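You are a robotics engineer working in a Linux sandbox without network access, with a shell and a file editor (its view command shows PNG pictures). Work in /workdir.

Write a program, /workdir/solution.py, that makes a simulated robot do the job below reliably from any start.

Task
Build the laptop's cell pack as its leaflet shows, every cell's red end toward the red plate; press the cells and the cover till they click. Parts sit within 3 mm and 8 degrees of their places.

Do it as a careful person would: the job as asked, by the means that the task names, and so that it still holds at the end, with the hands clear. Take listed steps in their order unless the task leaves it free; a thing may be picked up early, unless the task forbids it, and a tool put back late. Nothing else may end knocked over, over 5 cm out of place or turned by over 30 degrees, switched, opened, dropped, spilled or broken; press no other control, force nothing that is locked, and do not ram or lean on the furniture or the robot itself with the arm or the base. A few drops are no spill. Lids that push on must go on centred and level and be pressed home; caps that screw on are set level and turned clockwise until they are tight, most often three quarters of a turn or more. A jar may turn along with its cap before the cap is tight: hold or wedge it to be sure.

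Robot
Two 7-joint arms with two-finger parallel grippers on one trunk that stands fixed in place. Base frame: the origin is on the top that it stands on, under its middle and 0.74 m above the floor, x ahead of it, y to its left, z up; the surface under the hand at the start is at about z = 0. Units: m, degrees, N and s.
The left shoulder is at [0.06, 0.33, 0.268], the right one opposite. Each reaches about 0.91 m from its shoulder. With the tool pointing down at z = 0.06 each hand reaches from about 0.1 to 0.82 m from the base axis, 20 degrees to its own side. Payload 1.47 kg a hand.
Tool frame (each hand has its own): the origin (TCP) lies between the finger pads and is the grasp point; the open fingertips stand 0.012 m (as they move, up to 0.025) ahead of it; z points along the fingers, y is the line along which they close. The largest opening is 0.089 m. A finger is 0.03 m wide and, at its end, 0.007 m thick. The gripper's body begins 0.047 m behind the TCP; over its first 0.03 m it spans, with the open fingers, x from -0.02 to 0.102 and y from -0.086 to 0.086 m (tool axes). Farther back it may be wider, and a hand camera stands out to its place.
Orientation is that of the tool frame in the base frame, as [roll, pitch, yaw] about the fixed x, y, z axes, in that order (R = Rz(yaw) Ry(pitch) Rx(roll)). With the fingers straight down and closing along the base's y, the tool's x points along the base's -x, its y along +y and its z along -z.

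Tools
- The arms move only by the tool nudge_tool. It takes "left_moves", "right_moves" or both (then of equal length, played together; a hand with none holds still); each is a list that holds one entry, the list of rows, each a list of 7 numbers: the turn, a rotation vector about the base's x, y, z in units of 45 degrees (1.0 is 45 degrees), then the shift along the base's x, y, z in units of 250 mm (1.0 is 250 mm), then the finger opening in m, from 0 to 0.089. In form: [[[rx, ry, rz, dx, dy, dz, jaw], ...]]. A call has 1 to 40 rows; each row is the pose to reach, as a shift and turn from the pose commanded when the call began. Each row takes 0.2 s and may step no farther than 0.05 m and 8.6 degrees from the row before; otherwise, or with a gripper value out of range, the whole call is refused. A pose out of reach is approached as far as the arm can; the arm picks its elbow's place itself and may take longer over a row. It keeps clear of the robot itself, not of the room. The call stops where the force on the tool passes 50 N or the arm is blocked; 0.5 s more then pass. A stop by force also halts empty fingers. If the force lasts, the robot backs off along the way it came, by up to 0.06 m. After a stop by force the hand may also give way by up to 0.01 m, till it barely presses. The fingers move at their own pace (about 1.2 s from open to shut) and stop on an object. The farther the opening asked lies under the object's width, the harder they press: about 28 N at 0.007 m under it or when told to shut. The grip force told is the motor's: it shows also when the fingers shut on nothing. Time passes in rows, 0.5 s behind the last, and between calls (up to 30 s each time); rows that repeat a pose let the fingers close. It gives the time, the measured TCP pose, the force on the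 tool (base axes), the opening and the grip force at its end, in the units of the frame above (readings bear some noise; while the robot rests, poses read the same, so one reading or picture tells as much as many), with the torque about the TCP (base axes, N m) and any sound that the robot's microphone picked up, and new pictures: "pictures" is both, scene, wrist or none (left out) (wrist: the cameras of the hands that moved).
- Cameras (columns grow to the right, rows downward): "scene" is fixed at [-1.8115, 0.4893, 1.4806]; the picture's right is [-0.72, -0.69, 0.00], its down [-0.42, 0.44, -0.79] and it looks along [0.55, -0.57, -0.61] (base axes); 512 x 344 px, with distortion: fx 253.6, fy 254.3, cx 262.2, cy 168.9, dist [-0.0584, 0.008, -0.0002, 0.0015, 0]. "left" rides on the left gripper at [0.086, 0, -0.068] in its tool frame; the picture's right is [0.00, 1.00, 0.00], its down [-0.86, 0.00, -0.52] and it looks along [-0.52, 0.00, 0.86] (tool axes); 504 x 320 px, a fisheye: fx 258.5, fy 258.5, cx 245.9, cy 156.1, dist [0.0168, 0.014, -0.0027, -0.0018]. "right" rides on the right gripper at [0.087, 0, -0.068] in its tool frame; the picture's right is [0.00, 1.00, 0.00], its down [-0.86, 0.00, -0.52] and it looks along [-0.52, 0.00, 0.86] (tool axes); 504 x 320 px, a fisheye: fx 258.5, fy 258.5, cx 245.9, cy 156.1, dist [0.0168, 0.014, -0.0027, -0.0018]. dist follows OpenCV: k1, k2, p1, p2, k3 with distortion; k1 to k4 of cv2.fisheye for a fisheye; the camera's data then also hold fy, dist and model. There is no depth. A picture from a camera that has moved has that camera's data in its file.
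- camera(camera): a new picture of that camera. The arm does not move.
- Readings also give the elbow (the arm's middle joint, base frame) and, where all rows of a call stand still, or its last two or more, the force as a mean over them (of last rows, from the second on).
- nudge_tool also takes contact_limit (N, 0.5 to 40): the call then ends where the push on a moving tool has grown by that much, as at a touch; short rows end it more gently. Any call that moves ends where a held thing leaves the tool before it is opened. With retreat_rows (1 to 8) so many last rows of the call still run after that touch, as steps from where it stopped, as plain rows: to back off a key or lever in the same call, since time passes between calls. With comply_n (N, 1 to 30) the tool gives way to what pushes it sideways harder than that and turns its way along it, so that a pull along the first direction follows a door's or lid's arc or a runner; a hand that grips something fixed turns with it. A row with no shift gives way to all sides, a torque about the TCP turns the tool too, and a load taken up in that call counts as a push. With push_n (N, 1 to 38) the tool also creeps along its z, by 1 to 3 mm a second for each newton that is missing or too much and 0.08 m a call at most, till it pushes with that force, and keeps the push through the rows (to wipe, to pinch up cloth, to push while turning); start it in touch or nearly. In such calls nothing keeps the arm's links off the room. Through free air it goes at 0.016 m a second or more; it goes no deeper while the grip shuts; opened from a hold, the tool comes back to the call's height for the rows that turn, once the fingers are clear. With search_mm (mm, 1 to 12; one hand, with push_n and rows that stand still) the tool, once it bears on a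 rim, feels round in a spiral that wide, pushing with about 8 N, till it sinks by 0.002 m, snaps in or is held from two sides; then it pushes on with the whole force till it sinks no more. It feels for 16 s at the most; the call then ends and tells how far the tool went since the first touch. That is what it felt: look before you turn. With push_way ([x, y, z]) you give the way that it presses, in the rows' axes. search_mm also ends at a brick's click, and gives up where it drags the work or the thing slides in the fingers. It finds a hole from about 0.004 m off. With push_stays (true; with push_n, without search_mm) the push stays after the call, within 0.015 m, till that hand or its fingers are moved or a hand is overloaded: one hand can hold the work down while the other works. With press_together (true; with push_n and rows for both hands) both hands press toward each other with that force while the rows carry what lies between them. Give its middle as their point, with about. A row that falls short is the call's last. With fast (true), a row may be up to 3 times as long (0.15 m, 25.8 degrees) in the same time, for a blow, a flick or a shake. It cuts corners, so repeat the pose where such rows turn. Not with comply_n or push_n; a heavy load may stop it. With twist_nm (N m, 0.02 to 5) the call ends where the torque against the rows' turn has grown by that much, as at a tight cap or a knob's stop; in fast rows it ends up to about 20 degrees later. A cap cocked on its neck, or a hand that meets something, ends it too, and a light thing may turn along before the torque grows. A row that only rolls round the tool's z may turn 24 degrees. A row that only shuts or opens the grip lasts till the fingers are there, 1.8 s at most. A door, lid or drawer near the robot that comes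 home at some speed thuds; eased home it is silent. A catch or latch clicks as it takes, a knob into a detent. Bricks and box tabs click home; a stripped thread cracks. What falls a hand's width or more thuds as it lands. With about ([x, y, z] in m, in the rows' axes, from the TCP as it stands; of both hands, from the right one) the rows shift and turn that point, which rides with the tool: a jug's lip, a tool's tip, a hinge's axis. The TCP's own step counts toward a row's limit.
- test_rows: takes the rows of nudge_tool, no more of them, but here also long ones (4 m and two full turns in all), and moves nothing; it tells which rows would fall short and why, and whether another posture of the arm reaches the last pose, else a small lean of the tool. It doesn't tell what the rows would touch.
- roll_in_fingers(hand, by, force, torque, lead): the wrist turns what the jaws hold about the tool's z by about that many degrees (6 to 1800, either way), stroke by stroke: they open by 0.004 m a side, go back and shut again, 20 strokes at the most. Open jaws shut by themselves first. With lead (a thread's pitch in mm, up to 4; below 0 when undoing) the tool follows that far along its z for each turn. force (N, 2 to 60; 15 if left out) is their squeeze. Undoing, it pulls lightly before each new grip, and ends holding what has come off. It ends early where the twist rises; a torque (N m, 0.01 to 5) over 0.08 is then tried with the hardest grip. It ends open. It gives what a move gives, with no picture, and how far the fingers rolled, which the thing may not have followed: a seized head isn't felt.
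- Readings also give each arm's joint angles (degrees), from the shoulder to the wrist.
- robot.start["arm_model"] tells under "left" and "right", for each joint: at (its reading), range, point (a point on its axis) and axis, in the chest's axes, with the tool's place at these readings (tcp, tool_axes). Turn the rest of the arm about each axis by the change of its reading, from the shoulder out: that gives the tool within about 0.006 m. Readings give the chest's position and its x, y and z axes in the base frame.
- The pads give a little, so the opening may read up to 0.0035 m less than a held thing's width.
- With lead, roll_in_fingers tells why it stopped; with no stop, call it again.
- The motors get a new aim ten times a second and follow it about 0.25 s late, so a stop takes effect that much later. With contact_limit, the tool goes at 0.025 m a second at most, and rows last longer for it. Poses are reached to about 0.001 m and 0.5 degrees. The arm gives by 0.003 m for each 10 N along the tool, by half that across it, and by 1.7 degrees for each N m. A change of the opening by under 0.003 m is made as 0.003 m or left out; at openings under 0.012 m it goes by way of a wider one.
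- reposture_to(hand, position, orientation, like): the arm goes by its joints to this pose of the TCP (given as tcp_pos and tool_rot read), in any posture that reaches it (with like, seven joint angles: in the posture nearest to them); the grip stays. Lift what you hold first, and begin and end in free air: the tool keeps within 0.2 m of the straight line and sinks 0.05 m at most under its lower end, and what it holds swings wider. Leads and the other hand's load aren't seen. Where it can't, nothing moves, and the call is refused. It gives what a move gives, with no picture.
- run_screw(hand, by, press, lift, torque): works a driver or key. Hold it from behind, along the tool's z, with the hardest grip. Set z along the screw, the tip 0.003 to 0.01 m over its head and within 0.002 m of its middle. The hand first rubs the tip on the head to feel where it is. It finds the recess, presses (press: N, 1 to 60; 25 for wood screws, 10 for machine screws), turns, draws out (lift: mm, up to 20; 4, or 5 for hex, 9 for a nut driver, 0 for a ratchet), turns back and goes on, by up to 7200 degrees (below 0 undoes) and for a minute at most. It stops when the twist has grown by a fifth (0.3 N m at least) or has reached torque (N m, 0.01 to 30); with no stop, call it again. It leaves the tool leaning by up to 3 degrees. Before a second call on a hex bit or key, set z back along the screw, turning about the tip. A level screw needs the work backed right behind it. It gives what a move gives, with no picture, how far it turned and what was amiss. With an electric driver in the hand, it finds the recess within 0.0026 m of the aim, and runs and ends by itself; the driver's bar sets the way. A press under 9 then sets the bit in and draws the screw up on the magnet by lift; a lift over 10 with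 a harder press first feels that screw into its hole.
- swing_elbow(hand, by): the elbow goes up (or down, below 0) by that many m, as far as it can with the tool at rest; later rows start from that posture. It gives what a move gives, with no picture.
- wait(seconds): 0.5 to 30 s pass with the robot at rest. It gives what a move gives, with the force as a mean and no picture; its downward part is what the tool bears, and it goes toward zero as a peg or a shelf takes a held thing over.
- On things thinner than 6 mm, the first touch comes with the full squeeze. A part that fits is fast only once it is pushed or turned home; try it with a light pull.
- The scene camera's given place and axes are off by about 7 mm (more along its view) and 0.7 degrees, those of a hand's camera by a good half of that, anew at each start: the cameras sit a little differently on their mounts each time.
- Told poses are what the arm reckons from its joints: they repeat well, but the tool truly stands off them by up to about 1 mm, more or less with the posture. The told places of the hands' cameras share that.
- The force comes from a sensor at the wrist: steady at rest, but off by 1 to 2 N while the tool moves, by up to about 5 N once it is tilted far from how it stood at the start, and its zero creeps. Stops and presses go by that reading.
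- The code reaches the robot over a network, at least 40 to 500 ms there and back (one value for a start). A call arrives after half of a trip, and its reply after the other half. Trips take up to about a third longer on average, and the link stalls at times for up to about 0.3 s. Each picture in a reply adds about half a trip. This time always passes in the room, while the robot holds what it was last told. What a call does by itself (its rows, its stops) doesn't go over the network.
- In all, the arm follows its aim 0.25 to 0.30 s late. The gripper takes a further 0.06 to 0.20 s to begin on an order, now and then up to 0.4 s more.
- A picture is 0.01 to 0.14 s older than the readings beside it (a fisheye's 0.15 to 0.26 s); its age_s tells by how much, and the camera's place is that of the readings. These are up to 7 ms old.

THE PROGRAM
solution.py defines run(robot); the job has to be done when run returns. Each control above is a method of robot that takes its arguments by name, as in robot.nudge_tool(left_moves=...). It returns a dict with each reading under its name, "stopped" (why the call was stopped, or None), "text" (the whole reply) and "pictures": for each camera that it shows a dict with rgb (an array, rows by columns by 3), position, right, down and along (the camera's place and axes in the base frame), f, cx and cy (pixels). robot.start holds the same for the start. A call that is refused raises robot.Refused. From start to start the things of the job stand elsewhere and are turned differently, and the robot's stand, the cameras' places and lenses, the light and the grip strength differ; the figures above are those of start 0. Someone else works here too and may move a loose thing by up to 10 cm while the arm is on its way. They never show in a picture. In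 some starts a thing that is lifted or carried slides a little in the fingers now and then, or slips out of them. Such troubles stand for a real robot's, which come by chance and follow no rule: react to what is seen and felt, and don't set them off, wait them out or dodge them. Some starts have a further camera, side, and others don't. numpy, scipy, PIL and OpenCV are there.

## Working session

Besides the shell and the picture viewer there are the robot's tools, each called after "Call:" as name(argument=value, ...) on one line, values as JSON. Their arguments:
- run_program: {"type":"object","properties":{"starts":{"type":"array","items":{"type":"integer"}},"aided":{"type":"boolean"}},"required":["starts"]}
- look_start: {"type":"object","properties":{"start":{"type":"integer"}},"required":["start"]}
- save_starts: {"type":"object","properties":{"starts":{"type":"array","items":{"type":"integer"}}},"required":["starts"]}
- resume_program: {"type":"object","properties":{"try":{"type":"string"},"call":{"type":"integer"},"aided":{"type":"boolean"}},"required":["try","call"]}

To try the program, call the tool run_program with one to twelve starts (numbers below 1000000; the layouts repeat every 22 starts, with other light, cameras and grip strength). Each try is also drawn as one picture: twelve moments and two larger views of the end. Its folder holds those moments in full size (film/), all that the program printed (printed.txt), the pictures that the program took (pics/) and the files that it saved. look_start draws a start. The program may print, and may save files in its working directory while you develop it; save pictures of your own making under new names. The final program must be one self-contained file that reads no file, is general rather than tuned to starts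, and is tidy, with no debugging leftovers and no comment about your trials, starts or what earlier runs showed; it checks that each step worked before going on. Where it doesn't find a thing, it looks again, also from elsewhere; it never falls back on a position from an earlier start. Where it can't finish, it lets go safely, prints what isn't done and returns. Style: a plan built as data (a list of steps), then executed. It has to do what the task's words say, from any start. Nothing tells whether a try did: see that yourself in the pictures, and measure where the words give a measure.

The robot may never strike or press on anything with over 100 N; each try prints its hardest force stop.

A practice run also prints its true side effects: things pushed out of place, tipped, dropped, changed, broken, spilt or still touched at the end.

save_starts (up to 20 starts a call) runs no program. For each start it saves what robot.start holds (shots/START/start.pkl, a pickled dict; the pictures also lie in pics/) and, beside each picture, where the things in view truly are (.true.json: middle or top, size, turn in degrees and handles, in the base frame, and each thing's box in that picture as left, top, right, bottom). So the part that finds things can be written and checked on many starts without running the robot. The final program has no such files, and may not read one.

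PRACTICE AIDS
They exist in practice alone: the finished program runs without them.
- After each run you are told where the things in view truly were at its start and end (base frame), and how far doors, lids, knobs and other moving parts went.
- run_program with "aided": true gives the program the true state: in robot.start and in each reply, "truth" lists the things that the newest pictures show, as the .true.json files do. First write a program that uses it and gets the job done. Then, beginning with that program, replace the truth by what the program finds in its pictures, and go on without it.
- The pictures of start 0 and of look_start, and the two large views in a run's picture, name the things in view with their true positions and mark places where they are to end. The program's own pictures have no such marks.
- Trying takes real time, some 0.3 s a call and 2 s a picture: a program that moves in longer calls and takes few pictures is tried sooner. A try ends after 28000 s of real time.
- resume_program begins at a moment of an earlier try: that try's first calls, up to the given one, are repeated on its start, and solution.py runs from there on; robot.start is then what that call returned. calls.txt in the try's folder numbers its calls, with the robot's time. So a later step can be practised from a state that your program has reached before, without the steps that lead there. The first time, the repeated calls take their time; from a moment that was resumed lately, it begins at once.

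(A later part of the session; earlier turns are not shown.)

View /workdir/tmp/m.png

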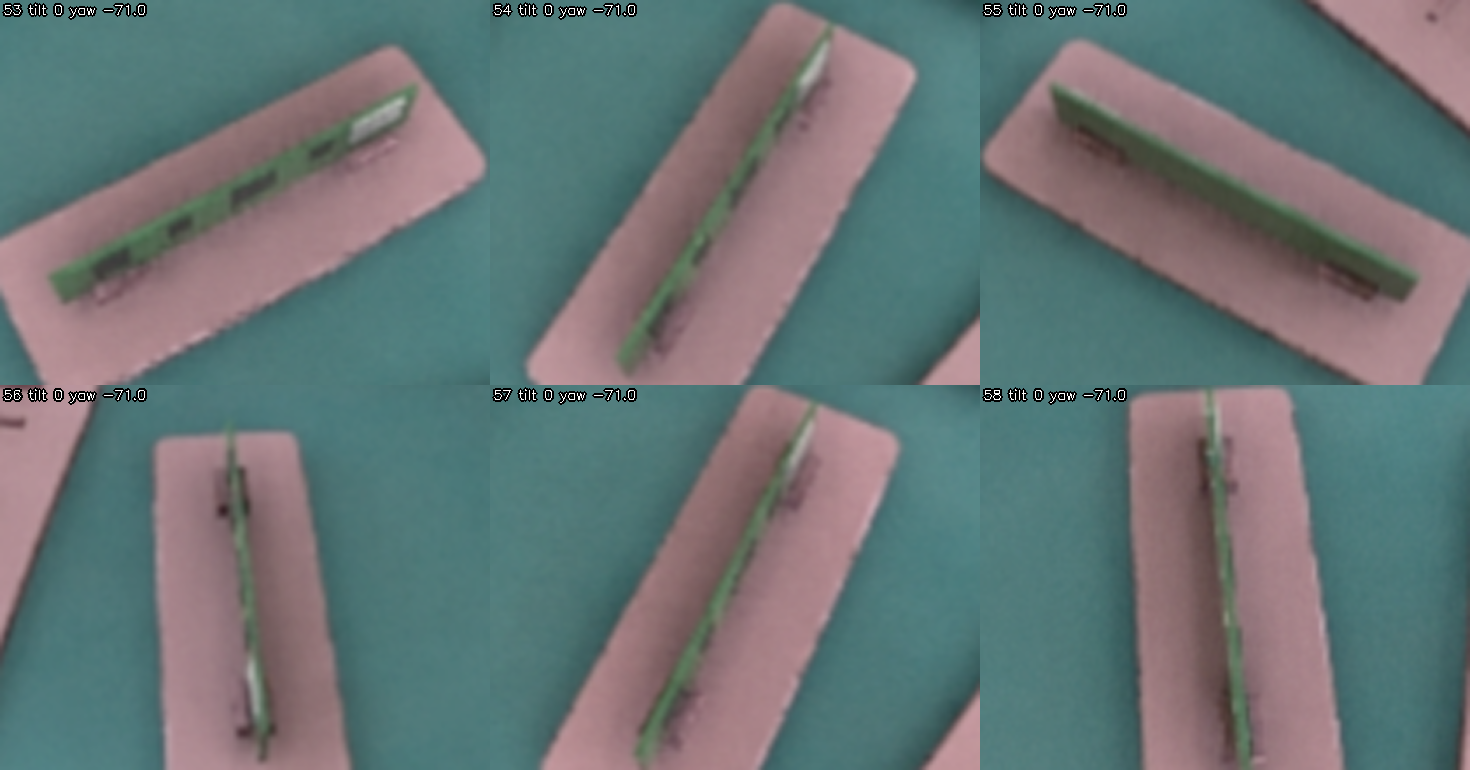

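```bash
cd /workdir; ls; wc -l src/*; cat src/h_bench.py
```

```text
__pycache__
dev
log.txt
pics
runs
shots
solution.py
src
start0
tmp
tools
   125 src/a_geometry.py
   131 src/b_arms.py
   262 src/d_vision.py
   185 src/e_shapes.py
   131 src/f_finding.py
   379 src/g_motion.py
   530 src/h_bench.py
   766 src/i_job.py
  2509 total
# ---------------------------------------------------------------- keeping track of the things

# Where the hands look from: side, x, y and yaw. The later ones are for things that the first do not show.
LOOKOUTS = [('left', 0.3, 0.3, 0), ('left', 0.3, 0.3, 180), ('left', 0.3, 0.55, 180), ('left', 0.3, 0.55, 0),
            ('right', 0.3, -0.25, 0), ('right', 0.3, -0.25, 180), ('right', 0.3, 0.02, 180), ('right', 0.3, 0.02, 0)]
FURTHER_LOOKOUTS = [('right', 0.48, 0.0, 180), ('right', 0.48, -0.3, 180), ('left', 0.48, 0.3, 180),
                    ('right', 0.25, -0.5, 180), ('right', 0.3, -0.5, 0), ('left', 0.3, 0.75, 180),
                    ('left', 0.3, 0.75, 0), ('left', 0.48, 0.55, 180), ('left', 0.2, 0.15, 120),
                    ('right', 0.2, -0.15, 240), ('left', 0.2, 0.52, 270), ('right', 0.2, -0.52, 90)]
LOOKOUT_HEIGHT = 0.34
SHELL_FLOOR = 2.5 * MM
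DIRECTED = (SHELL, COVER, CELL)
BARCODE = box(range(-38, 25), (1.5, 3, 4.5), [10])
RED_END = box((25, 27, 29), (-3, 0, 3), [8.5])
CONNECTOR = box((33, 36, 39, 42), [-2.5], (1, 3, 5))
FLAT, SLOPING, FREE = (10, 10, 0, 0, 0, 10), (10, 10, 5, 0, 10, 10), (10, 10, 5, 10, 10, 10)


def levelled(place, height):
    return pose(*place[:2, 3], height, heading(place))


def lifted(place, view, height):
    """The place, so much higher on a picture's line of sight."""
    toward_eye = view.camera[:3, 3] - place[:3, 3]
    return pose(*toward_eye * height / toward_eye[2]) @ place


def turned_like(place, other):
    """The place, or the same turned end for end if that is more like the other."""
    return place if place[:3, 0] @ other[:3, 0] >= 0 else place @ HALF_TURN


def fit_thing(kind, shape, views, guesses, slack, reaches=(8, 4, 2, 2), covers=()):
    """The best fit from several guesses, tried till one is trusted. A cell matches only with its red end right."""
    fits = []
    for guess in guesses:
        fits.append(fit(views, shape, guess, slack, reaches, covers))
        if kind is CELL:
            redness = views[-1].share('red', carried(fits[-1].place, RED_END))
            fits[-1].match *= 0.4 + 0.6 * ramp(np.nan_to_num(redness, nan=0.3), 0.05, 0.4)
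        if fits[-1].match >= kind.trusted:
            break
    return max(fits, key=lambda each: each.match)


def filling(kind):
    """Points throughout a thing."""
    return box(*(np.linspace(-0.45, 0.45, 5) * each for each in kind.size))


def slid(place, shifts=(0, 7, -7)):
    return [place @ pose(shift * MM) for shift in shifts]


def heights_of(parts, points, margin):
    """How high those of the things reach that are within a margin of these points."""
    heights = np.zeros(points.shape[:-1])
    for part in parts:
        local = carried(inverse(part.place), points)[..., :2]
        if abs(local).max(-1).min() < 0.11 + margin:
            for low, high in zip(*part.kind.blocks):
                over = ((local > low[:2] - margin) & (local < high[:2] + margin)).all(-1)
                heights = np.maximum(heights, over * (part.place[2, 3] + high[2]))
    return heights


def bedded(place, beds):
    """A cell's place once it has sunk onto the table and these things."""
    level, stations = levelled(place, CELL.height), box(np.linspace(-29, 29, 14), [0], [0])
    ground = np.column_stack([stations[:, 0], heights_of(beds, carried(level, stations), 0.0)])
    slope, height = max((np.polyfit(*np.transpose(ends), 1) for ends in product(ground[:7], ground[7:])),
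                        key=lambda line: line[1])
    return raised(level, height) @ pose(pitch=-np.degrees(slope))


class Bench:
    """What lies where."""

    def __init__(self, body):
        self.body, self.parts, self.overview = body, [], []
        self.lost = []   # thin parts that have gone missing, each where it was last
        self.shell_shape = Shape(*SHELL.shape.solids, *mark_solids())

    def every(self, kind):
        return [part for part in self.parts if part.kind.upright is kind]

    def missing(self, kind):
        """How many things of a kind there is no trace of."""
        return kind.count - sum(part.kind.upright is kind for part in self.parts + self.lost)

    def loose(self, kind):
        return [part for part in self.every(kind) if part.base is not self.shell]

    @property
    def shell(self):
        return next(iter(self.every(SHELL)), None)

    def lies_on_shell(self, place):
        return bool(self.shell) and self.shell.gaps(np.r_[place[:2, 3], 5 * MM]) < 0

    def in_the_way(self):
        """The loose cells and the cover, where they leave no room for a finger beside a part that lies flat."""
        flat = [carried(part.place, filling(part.kind)) for part in self.parts if part.kind in LYING.values()]
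        return [part for part in self.loose(CELL) + self.loose(COVER)
                if any(part.gaps(body).min() < 0.015 and body[:, 2].max() < part.place[2, 3] for body in flat)]

    def shape(self, kind):
        return self.shell_shape if kind is SHELL else kind.shape

    def heights(self, points, margin, ignored=None):
        return heights_of([part for part in self.parts if part is not ignored], points, margin)

    def seat(self, part, seat):
        part.base, part.local = self.shell, seat
        if part not in self.parts:
            self.parts.append(part)
        self.lost = [each for each in self.lost if each is not part]
        self.shell_shape = Shape(*self.shell_shape.solids, *(solid.moved(seat) for solid in part.kind.shape.solids))

    # -- reading pictures

    def measure(self, kind, views, guesses, covers=()):
        """Fits a thing that lies on the table. A cell or the cover may also lie higher, on something."""
        found = fit_thing(kind, self.shape(kind), views, [levelled(each, kind.height) for each in guesses], FLAT,
                          covers=covers)
        if kind is CELL:
            return self.measure_cell(views, guesses, covers, found)
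        return self.measure_cover(views, guesses, covers, found) if kind is COVER else found

    def beds(self, view, place, covers):
        """The racks and rests near a cell, each with where a picture shows it."""
        fits = {part: fit([view], part.kind.shape, part.place, FLAT, covers=[(CELL.shape, place), *covers])
                for part in self.parts if part.kind.paint == 'pink' and part.gaps(place[:3, 3]) < 0.04}
        return {part: Part(part.kind, found.place) for part, found in fits.items() if found.match > 0.5}

    def measure_cell(self, views, guesses, covers, lying):
        beds = self.beds(views[-1], lying.place, covers)
        for _ in range(2 if beds else 0):
            start = lifted(lying.place, views[-1], (bedded(lying.place, beds.values()) - lying.place)[2, 3])
            lying = fit_thing(CELL, CELL.shape, views, [bedded(start, beds.values())], FLAT, covers=covers)
        free = max((fit_thing(CELL, CELL.shape, views, starts, SLOPING, covers=covers)
                    for starts in ([lying.place], [lifted(lying.place, views[-1], 5 * MM)], guesses)),
                   key=lambda each: each.match)
        slope, height = (free.place - lying.place)[2, [0, 3]]
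        body = carried(free.place, filling(CELL))
        propped = any(part.gaps(body).min() < 6 * MM for part in self.parts
                      if part.kind is not CELL and part not in beds)
        higher = height > 1.8 * MM or abs(slope) > 0.05 and height > 0
        return free if higher and free.match >= lying.match + (0 if propped else 0.1) else lying

    def measure_cover(self, views, guesses, covers, flat):
        """The bar code on the cover's label tells which way round it is."""
        guesses = guesses + [raised(flat.place, 7 * MM) @ pose(roll=roll) for roll in (14, -14)]
        free = max((fit(views, COVER.shape, guess, FREE, covers=covers) for guess in guesses),
                   key=lambda each: each.match)
        found = free if free.match > flat.match + 0.02 and free.place[2, 3] > COVER.height + 3 * MM else flat
        found.place = min(found.place, found.place @ HALF_TURN,
                          key=lambda place: views[-1].lightness(carried(place, BARCODE)))
        return found

    def sightings(self, kind, view, covers=()):
        """Fits of all loose things of a kind that a picture shows, with how sure each is."""
        found = []
        for score, guess in spot([view], kind, 0.25 if kind is CELL else 0.45):
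            if any(part.base and part.gaps(guess[:3, 3]) < -2 * MM for part in self.every(kind)):
                continue
            on_shell = kind in (CELL, COVER) and self.lies_on_shell(guess)
            guesses = [lifted(guess, view, height * MM) for height in ((8, 16, 0) if on_shell else (0,))]
            best = max((self.measure(kind, [view], [each @ turn for each in guesses], covers)
                        for turn in ((pose(), HALF_TURN) if kind in (SHELL, CELL) else (pose(),))),
                       key=lambda each: each.match)
            if best.match > (0.6 if on_shell else 0.5):
                found.append((score * best.match, best))
        return found

    def register(self, kind, views):
        """Adds the things of a kind that are missing, as far as these pictures show them."""
        found = [(sure / (1 + distance(each.place, view.camera) ** 2 * 5), each.place)
                 for view in views for sure, each in self.sightings(kind, view)]
        for _, place in sorted(found, key=lambda each: -each[0]):
            taken = any(other.gaps(place[:3, 3]) < 5 * MM for other in self.every(kind))
            if not taken and self.missing(kind):
                self.parts.append(Part(kind, place))

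    def track(self, part, views, covers=()):
        """Updates a thing's place from close pictures; tells whether they show it."""
        if part.kind.thin:
            return self.track_thin(part, views, covers)
        found = self.measure(part.kind, views, slid(part.place), covers)
        if found.match < part.kind.trusted:
            others = [other for other in self.every(part.kind) if other is not part]
            fits = [each for _, each in self.sightings(part.kind, views[-1], covers)
                    if distance(each.place, part.place) < 0.15
                    and all(other.gaps(each.place[:3, 3]) > 0 for other in others)]
            found = max([found] + fits, key=lambda each: each.match)
        if found.match < 0.5:
            return False
        part.place = found.place if part.kind in DIRECTED else turned_like(found.place, part.place)
        return True

    def track_thin(self, part, views, covers):
        along = 0.7 if part.kind is BOARD else 3   # the ends of the standing board hardly show from above
        found = fit(views, part.kind.shape, part.place, (along, 2, 0.2, 0, 0, 3), (4, 2, 2), covers)
        if found.match < 0.45:
            return False
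        part.place = found.place
        return True

    def grounded(self, part, down, up):
        """A thin part's place, moved onto what lies under it if that is no farther down or up than given."""
        length, width, height = np.array(part.kind.size) / 2
        underside = carried(part.place, box(np.linspace(-length, length, 25), np.linspace(-width, width, 5), [-height]))
        gaps = underside[:, 2] - self.heights(underside, -0.3 * MM)
        gap = gaps[gaps > -up].min(initial=1.0)
        return raised(part.place, -gap if gap < down else 0)

    def fit_stray(self, kind, views, guess):
        """Fits a thin part that stands or lies level, or leans on something if that fits better."""
        covers = [(part.kind.opaque, part.place) for part in self.parts if part.gaps(guess[:3, 3]) < 0.06]

        def fitted(shape, start, slack, turn):
            """The fit's merit, which allows for what is hidden, and the fit. It counts less if it is inside a thing."""
            found = fit(views, shape, start, slack, (6, 4, 2, 2), covers)
            whole, place = agreement(views, shape, found.place), found.place @ inverse(turn)
            body = carried(place, filling(kind))
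            inside = (body[:, 2] < self.heights(body, -MM) - MM) | (self.body.room.gaps(body, 0.0) < -0.008)
            possible = ramp(inside.mean(), 0.45, 0.15)
            return possible * np.sqrt(found.match * whole), Fit(place, possible * whole)

        free = [fitted(FACES[kind], guess, (5, 5, 5, 20, 8, 8), pose())]
        rough = free[0][1].place
        body, level = carried(rough, filling(kind)), levelled(rough, rough[2, 3])
        propped = self.heights(body, 5 * MM).max() > body[:, 2].min() + MM
        top = carried(rough, [0, 0, np.copysign(kind.height, rough[2, 2])])
        free += [fitted(FACES[kind], pose(*top, heading(rough), roll=roll) @ pose(z=-kind.height),
                        (5, 5, 2, 2, 2, 8), pose()) for roll in (0, 12, -12) if propped]
        starts = [(shape, self.grounded(Part(each, level), 9 * MM, 9 * MM), turn)
                  for each, shape, turn in ((kind, FACES[kind], pose()), (LYING[kind], LYING[kind].shape, ON_SIDE))]
        if self.lies_on_shell(level):
            starts.append((FACES[kind], levelled(level, SHELL_FLOOR + kind.height), pose()))
        fits = [fitted(shape, start, (5, 5, 0.5, 0, 0, 8), turn) for shape, start, turn in starts]
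        fits += [(merit - (0.04 if propped else 0.15), found) for merit, found in free]
        return max(fits, key=lambda each: each[0])[1]

    def stray_fits(self, kind, views, middle, reach):
        """Fits of a thin part that may lie in any way near a point, with how sure each is; the best first."""
        if not views:
            return []
        alike = {'black': (SHELL, COVER, CELL, *THIN), 'white': THIN}.get(kind.paint, (CELL, kind))
        known = [(Shape(part.kind.hull, margin=2 * MM), part.place)
                 for part in self.parts if part.kind.upright in alike]
        known += [(Shape(COVER.shape.solids[1]), part.place) for part in self.every(COVER) if kind.paint == 'white']
        known += [(Shape(STAND.hull, margin=0.015), place) for place in self.body.room.stands]
        cues = [partial(colour_cue, kind, known)] + ([strip_cue] if kind.paint == 'black' else [])
        guesses = [guess for cue in cues
                   for guess in strewn(views, kind, cue, middle, reach,
                                       lambda points: self.heights(points, 0.02) + 4 * MM, self.body.random)[:6]]
        fits = [(score, self.fit_stray(kind, views, guess)) for score, guess in guesses if score > 0.03]
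        return sorted(((np.sqrt(score) * each.match ** 2, each) for score, each in fits), key=lambda each: -each[0])

    def stray_part(self, kind, views, place):
        """The part for the fit of a thin one. The board's connector tells which way round it is."""
        def contrast(way):
            connector, other_end = (carried(way, CONNECTOR * [end, 1, 1]) for end in (1, -1))
            return max((view.lightness(connector) / view.lightness(other_end) for view in views
                        if unit(view.camera[:3, 3] - way[:3, 3]) @ way[:3, 1] < -0.2
                        and view.shows(np.vstack([connector, other_end])).all()), default=0)

        ways = [place @ pose(yaw=yaw, roll=roll) for yaw in (0, 180) for roll in (0, 180)]
        marked = [way for way in ways if kind is BOARD and contrast(way) > 1.45]
        place = max(marked, key=contrast) if marked else max(ways, key=lambda way: way[2, 2] - way[2, 1])
        if abs(place[2, 1]) > abs(place[2, 2]):
            part = Part(LYING[kind], place @ ON_SIDE)
        elif kind is BOARD and (not marked or place[2, 2] < 0):
            part = Part(INVERTED_BOARD, place @ DOWN if place[2, 2] < 0 else place)
        else:
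            part = Part(kind if place[2, 2] > 0.99 else LEANING[kind], place)
        part.place = self.grounded(part, 3 * MM, 1.2 * MM)
        return part

    # -- going to look

    def look_from(self, arm, tool):
        visit = arm.visit(tool, 0.0, arm.gap if arm.held else FULL_GAP, arm.load)
        if visit:
            with suppress(Trouble):
                arm.go_above(visit)
                if not arm.held and arm.jaw < FULL_GAP:
                    arm.grip(FULL_GAP)
                return arm.look()
        return None

    def look_out(self, side, x, y, yaw):
        arm = next(arm for arm in self.body.arms if arm.side == side)
        return self.look_from(arm, pose(x, y, LOOKOUT_HEIGHT, yaw) @ DOWN)

    def look_at(self, place, height, yaws, arms=None):
        """A picture from above a place, with the hand that gets there most easily."""
        tools = [pose(*place[:2, 3], height, heading(place) + yaw) @ pose(shift) @ DOWN
                 for yaw in yaws for shift in (0.0, -0.05)]
        visits = [arm.visit(tool) for arm in arms or self.body.arms for tool in tools]
        for visit in sorted(filter(None, visits), key=lambda visit: visit.cost)[:3]:
            view = self.look_from(visit.arm, visit.tool)
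            if view:
                return view
        return None

    def look_across(self, place, height, yaws=(90, 270)):
        """Pictures of a place from several sides."""
        return list(filter(None, (self.look_at(place, height, (yaw, yaw + 30, yaw - 30)) for yaw in yaws)))

    def look_for_stray(self, lost, place):
        """Looks for a thin part round a place, then closely at both its faces; gives the part if it is found."""
        kind, tried, best = lost.kind.upright, [], (0.11, None, None)
        views = self.look_across(place, 0.14, (90, 0, 270))
        for sure, guess in self.stray_fits(kind, views, place[:3, 3], 0.12):
            new = all(distance(guess.place, other) > 0.025 for other in tried)
            if new and sure > 0.035 and len(tried) < 3 and best[0] < 0.22:
                tried.append(guess.place)
                close = self.look_across(guess.place, 0.085)
                for sure, found in self.stray_fits(kind, views + close, guess.place[:3, 3], 0.025)[:1]:
                    if sure > best[0] and found.match > 0.45:
                        best = sure, found.place, close
        _, place, close = best
        if place is None:
            return None
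        for other in self.parts:
            if close and not other.kind.thin and other.gaps(place[:3, 3]) < 0.05:
                self.track(other, close, [(kind.shape, place)])
        part = self.stray_part(kind, views + close, place)
        if part.kind is lost.kind and distance(part.place, lost.place) < 0.01:
            part.failures = lost.failures
        self.lost.remove(lost)
        self.parts.append(part)
        return part

    def search_for_stray(self, lost):
        spots = [pose(x, y) for x in (0.13, 0.3, 0.47) for y in np.arange(-0.55, 0.8, 0.18)]
        spots = sorted(spots, key=lambda spot: distance(spot, lost.place))[:10]
        turn = pose(yaw=self.body.random.uniform(30, 60))
        return any(self.look_for_stray(lost, spot @ turn) for spot in [levelled(lost.place, 0.0)] + spots)

    def search(self, kind, near=None):
        """Looks round for missing things of a kind, first where one was last."""
        lookouts = LOOKOUTS + FURTHER_LOOKOUTS
        if near is not None:
            view = self.look_at(near, 0.24, QUARTERS)
            self.register(kind, [view] if view else [])
            lookouts = sorted(lookouts, key=lambda lookout: np.hypot(*(near[:2, 3] - lookout[1:3])))
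        for lookout in lookouts:
            if not self.missing(kind):
                return
            view = self.look_out(*lookout)
            self.register(kind, [view] if view else [])

    def recover(self, lost):
        """Looks for a thing that is not where it was, and gives it if it is found; a thin one as a new part.
        What stands in a rack is read anew when it is needed."""
        kind = lost.kind
        self.parts = [each for each in self.parts if each is not lost and (each.base is not lost or kind is SHELL)]
        lost.local, lost.base = lost.place, None
        if kind.thin:
            if lost not in self.lost:
                self.lost.append(lost)
            return self.look_for_stray(lost, levelled(lost.place, 0.0))
        lost.failures.clear()
        known = list(self.parts)
        self.search(kind, lost.place)
        found = [each for each in self.parts if each not in known]
        if found:
            lost.place = found[0].place if kind in DIRECTED else turned_like(found[0].place, lost.place)
            self.parts.remove(found[0])
        if found or kind is not CELL:
            self.parts.append(lost)
        return lost if found else None

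    def missed(self, part):
        """Looks for a thing that a close picture does not show; gives the trouble that this makes."""
        return Trouble(f'the {part.kind.name} is not where it was', 1 if self.recover(part) else 4)

    def calibrate(self, arm):
        """Finds how the hand's camera sits on its mount, on a thing that it can easily look at from all round."""
        def effort(part):
            visits = [arm.visit(pose(*part.place[:2, 3], 0.1, heading(part.place) + yaw) @ DOWN) for yaw in QUARTERS]
            return sum(min(visit.cost, 6) if visit else 6 for visit in visits) - 4 * (part.kind is SHELL)

        targets = sorted((part for part in self.parts if part.kind is not CELL), key=effort)
        return any(self.calibrate_on(arm, part) for part in targets[:1] + targets)

    def calibrate_on(self, arm, part):
        shape, views, places = self.shape(part.kind), [], []
        for height, yaw in ((0.2, 90), (0.1, 90), (0.1, 180), (0.1, 270), (0.1, 0)):
            view = self.look_at(part.place, height, (yaw, yaw + 35, yaw - 35)[:3 if views else 1], [arm])
            before = part.place
            if view and self.track(part, [view]) and views:
                part.place = turned_like(part.place, before)
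            found = view and fit([view], shape, part.place, (10, 10, 4, 1, 1, 5), (16, 8, 4, 2, 2))
            if found and found.match > 0.5:
                views.append(view)
                places.append(found.place)
                part.place = levelled(found.place, part.kind.height)
        if len(views) < 4:
            return False
        mount, place, match = adjust_mount(views, shape, places, part.place)
        if match < 0.5:
            return False
        arm.mount[:], part.place = mount, place
        return True

    def take_stock(self, kinds):
        self.body.room.find_stands(self.overview)
        self.parts = self.every(SHELL)
        for kind in kinds:
            self.register(kind, self.overview)

    def survey(self):
        """Looks over the table, calibrates the hands' cameras and reads the pictures anew."""
        start = self.body.reply['pictures']
        self.overview = [arm.view(start[arm.side]) if arm.side in start else arm.look() for arm in self.body.arms]
        for lookout in LOOKOUTS:
            self.body.room.find_walls(self.overview)
            self.overview += filter(None, [self.look_out(*lookout)])
        self.take_stock((SHELL, COVER, PLATE_RACK, BOARD_RACK))
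        self.find(SHELL)
        for arm in self.body.arms:
            self.calibrate(arm)
        self.take_stock((COVER, PLATE_RACK, BOARD_RACK, CELL_REST, CELL))
        for rack in self.every(BOARD_RACK):
            with suppress(Trouble):
                self.find_board(rack)

    def find(self, kind):
        """The loose things of a kind. They are looked for if none is known, or if one has been lost."""
        if not self.loose(kind) and not kind.thin:
            self.search(kind)
        elif not self.loose(kind) and self.missing(kind):
            rack_kind, read_rack = (BOARD_RACK, self.find_board) if kind is BOARD else (PLATE_RACK, self.find_plates)
            rack = self.find(rack_kind)[0]
            read_rack(rack)
            if not self.loose(kind):
                self.lost.append(Part(kind, rack.place))
        for lost in [part for part in self.lost if part.kind.upright is kind]:
            self.search_for_stray(lost)
        if not self.loose(kind):
            raise Trouble(f'no {kind.name} was found', weight=10)
        return self.loose(kind)

    def close_view(self, part, yaws, height=0.12):
        view = self.look_at(part.place, height, yaws)
        if not view:
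            raise Trouble(f'no hand can look at the {part.kind.name}')
        if not self.track(part, [view]):
            raise self.missed(part)
        return view

    def find_plates(self, rack):
        """Tells the plates in the rack by the colour of their upper edges."""
        view = self.close_view(rack, (90, 270))
        self.parts = [part for part in self.parts if part.base is not rack]
        edge, readings, slots = box(range(-20, 21, 5), [0], (6.5, 8)), [], {}
        for slot in (pose(x * MM, 0, 13.8 * MM, 90) for x in SLOTS):
            shares = {paint: np.nan_to_num(view.share(colour, carried(rack.place @ slot, edge)))
                      for paint, colour in (('red', 'red'), ('black', 'dark'), ('white', 'white'))}
            shares['black'] -= shares['red']
            readings.append((max(shares.values()), max(shares, key=shares.get), slot))
        for share, paint, slot in sorted(readings, key=lambda reading: -reading[0]):
            if share > 0.35 and self.missing(PLATES[paint]):
                slots[paint] = slot[0, 3]
                self.parts.append(Part(PLATES[paint], slot, rack))
        if slots.get('red', 0) > slots.get('black', 0):
            for part in (part for part in self.parts if part.base is rack):
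                part.local = part.local @ HALF_TURN

    def find_board(self, rack):
        """The board's white connector marks its leading end, on the face with the chips."""
        found = None
        for yaws in ((90, 270), (90,), (270,)):
            view = self.close_view(rack, yaws, 0.08)
            slot = pose(z=14 * MM)
            if carried(inverse(rack.place), view.camera[:3, 3])[1] > 0:
                slot = slot @ HALF_TURN
            board = Part(BOARD, slot, rack)
            if self.track_thin(board, [view], ()):
                ends = [view.lightness(carried(board.place, CONNECTOR * [way, 1, 1])) for way in (1, -1)]
                if ends[0] > 1.45 * ends[1]:
                    found = board
                    break
                found = Part(BOARD, board.local @ HALF_TURN, rack)
        if found:
            self.parts.append(found)

    def free_room(self, ignored):
        """A grid of points on the table, and how far each is from the nearest thing but the ignored one."""
        points, maps, _ = overhead(self.overview, 0.0)
        bare = np.uint8(maps['table'] > 0.7)
        bare[ignored.gaps(points + [0, 0, ignored.place[2, 3]]) < 0.015] = 1
        for part in (part for part in self.parts if part is not ignored):
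            bare[part.gaps(points + [0, 0, part.place[2, 3]]) < MM] = 0
        for part in self.lost:
            bare[np.linalg.norm(points - part.place[:3, 3], axis=-1) < 0.03] = 0
        return points, cv2.distanceTransform(bare, cv2.DIST_L2, 5) * PITCH

    def room_about(self, part):
        """A function that tells for any points how far they are from the things other than this one."""
        points, room = self.free_room(part)
        return lambda spots: sample(room, (spots - points[0, 0])[None, :, 1::-1] / PITCH)[0]

    def free_places(self, part):
        """Places on the bare table with room for a thing and the fingers."""
        points, room = self.free_room(part)
        return points[::7, ::7][room[::7, ::7] > max(part.kind.size[0] * MM / 2 + 0.015, 0.045)]

    def roomy_place(self):
        """The place near the shell's own that leaves the hands the most room beside the arms' columns."""
        room = self.room_about(self.shell)
        spine, outline = box(range(-80, 81, 20), [0], [0]), box(range(-110, 111, 10), (-29, 0, 29), [0])

        def cost(step):
            place = self.shell.place @ pose(step[0] * MM, step[1] * MM, 0, step[2])
            apart = min(np.linalg.norm((carried(place, spine) - shoulder(side))[:, :2], axis=1).min() for side in SIDES)
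            return (max(0.195 - apart, 0) + 3 * max(0.015 - room(carried(place, outline)).min(), 0)
                    + 0.2 * MM * np.linalg.norm(step))

        steps = [step for step in product(range(-35, 36, 5), range(-35, 36, 5), range(-12, 13, 4))
                 if np.hypot(*step[:2]) <= 36]
        x, y, yaw = min(steps, key=cost)
        return self.shell.place @ pose(x * MM, y * MM, 0, yaw)
```

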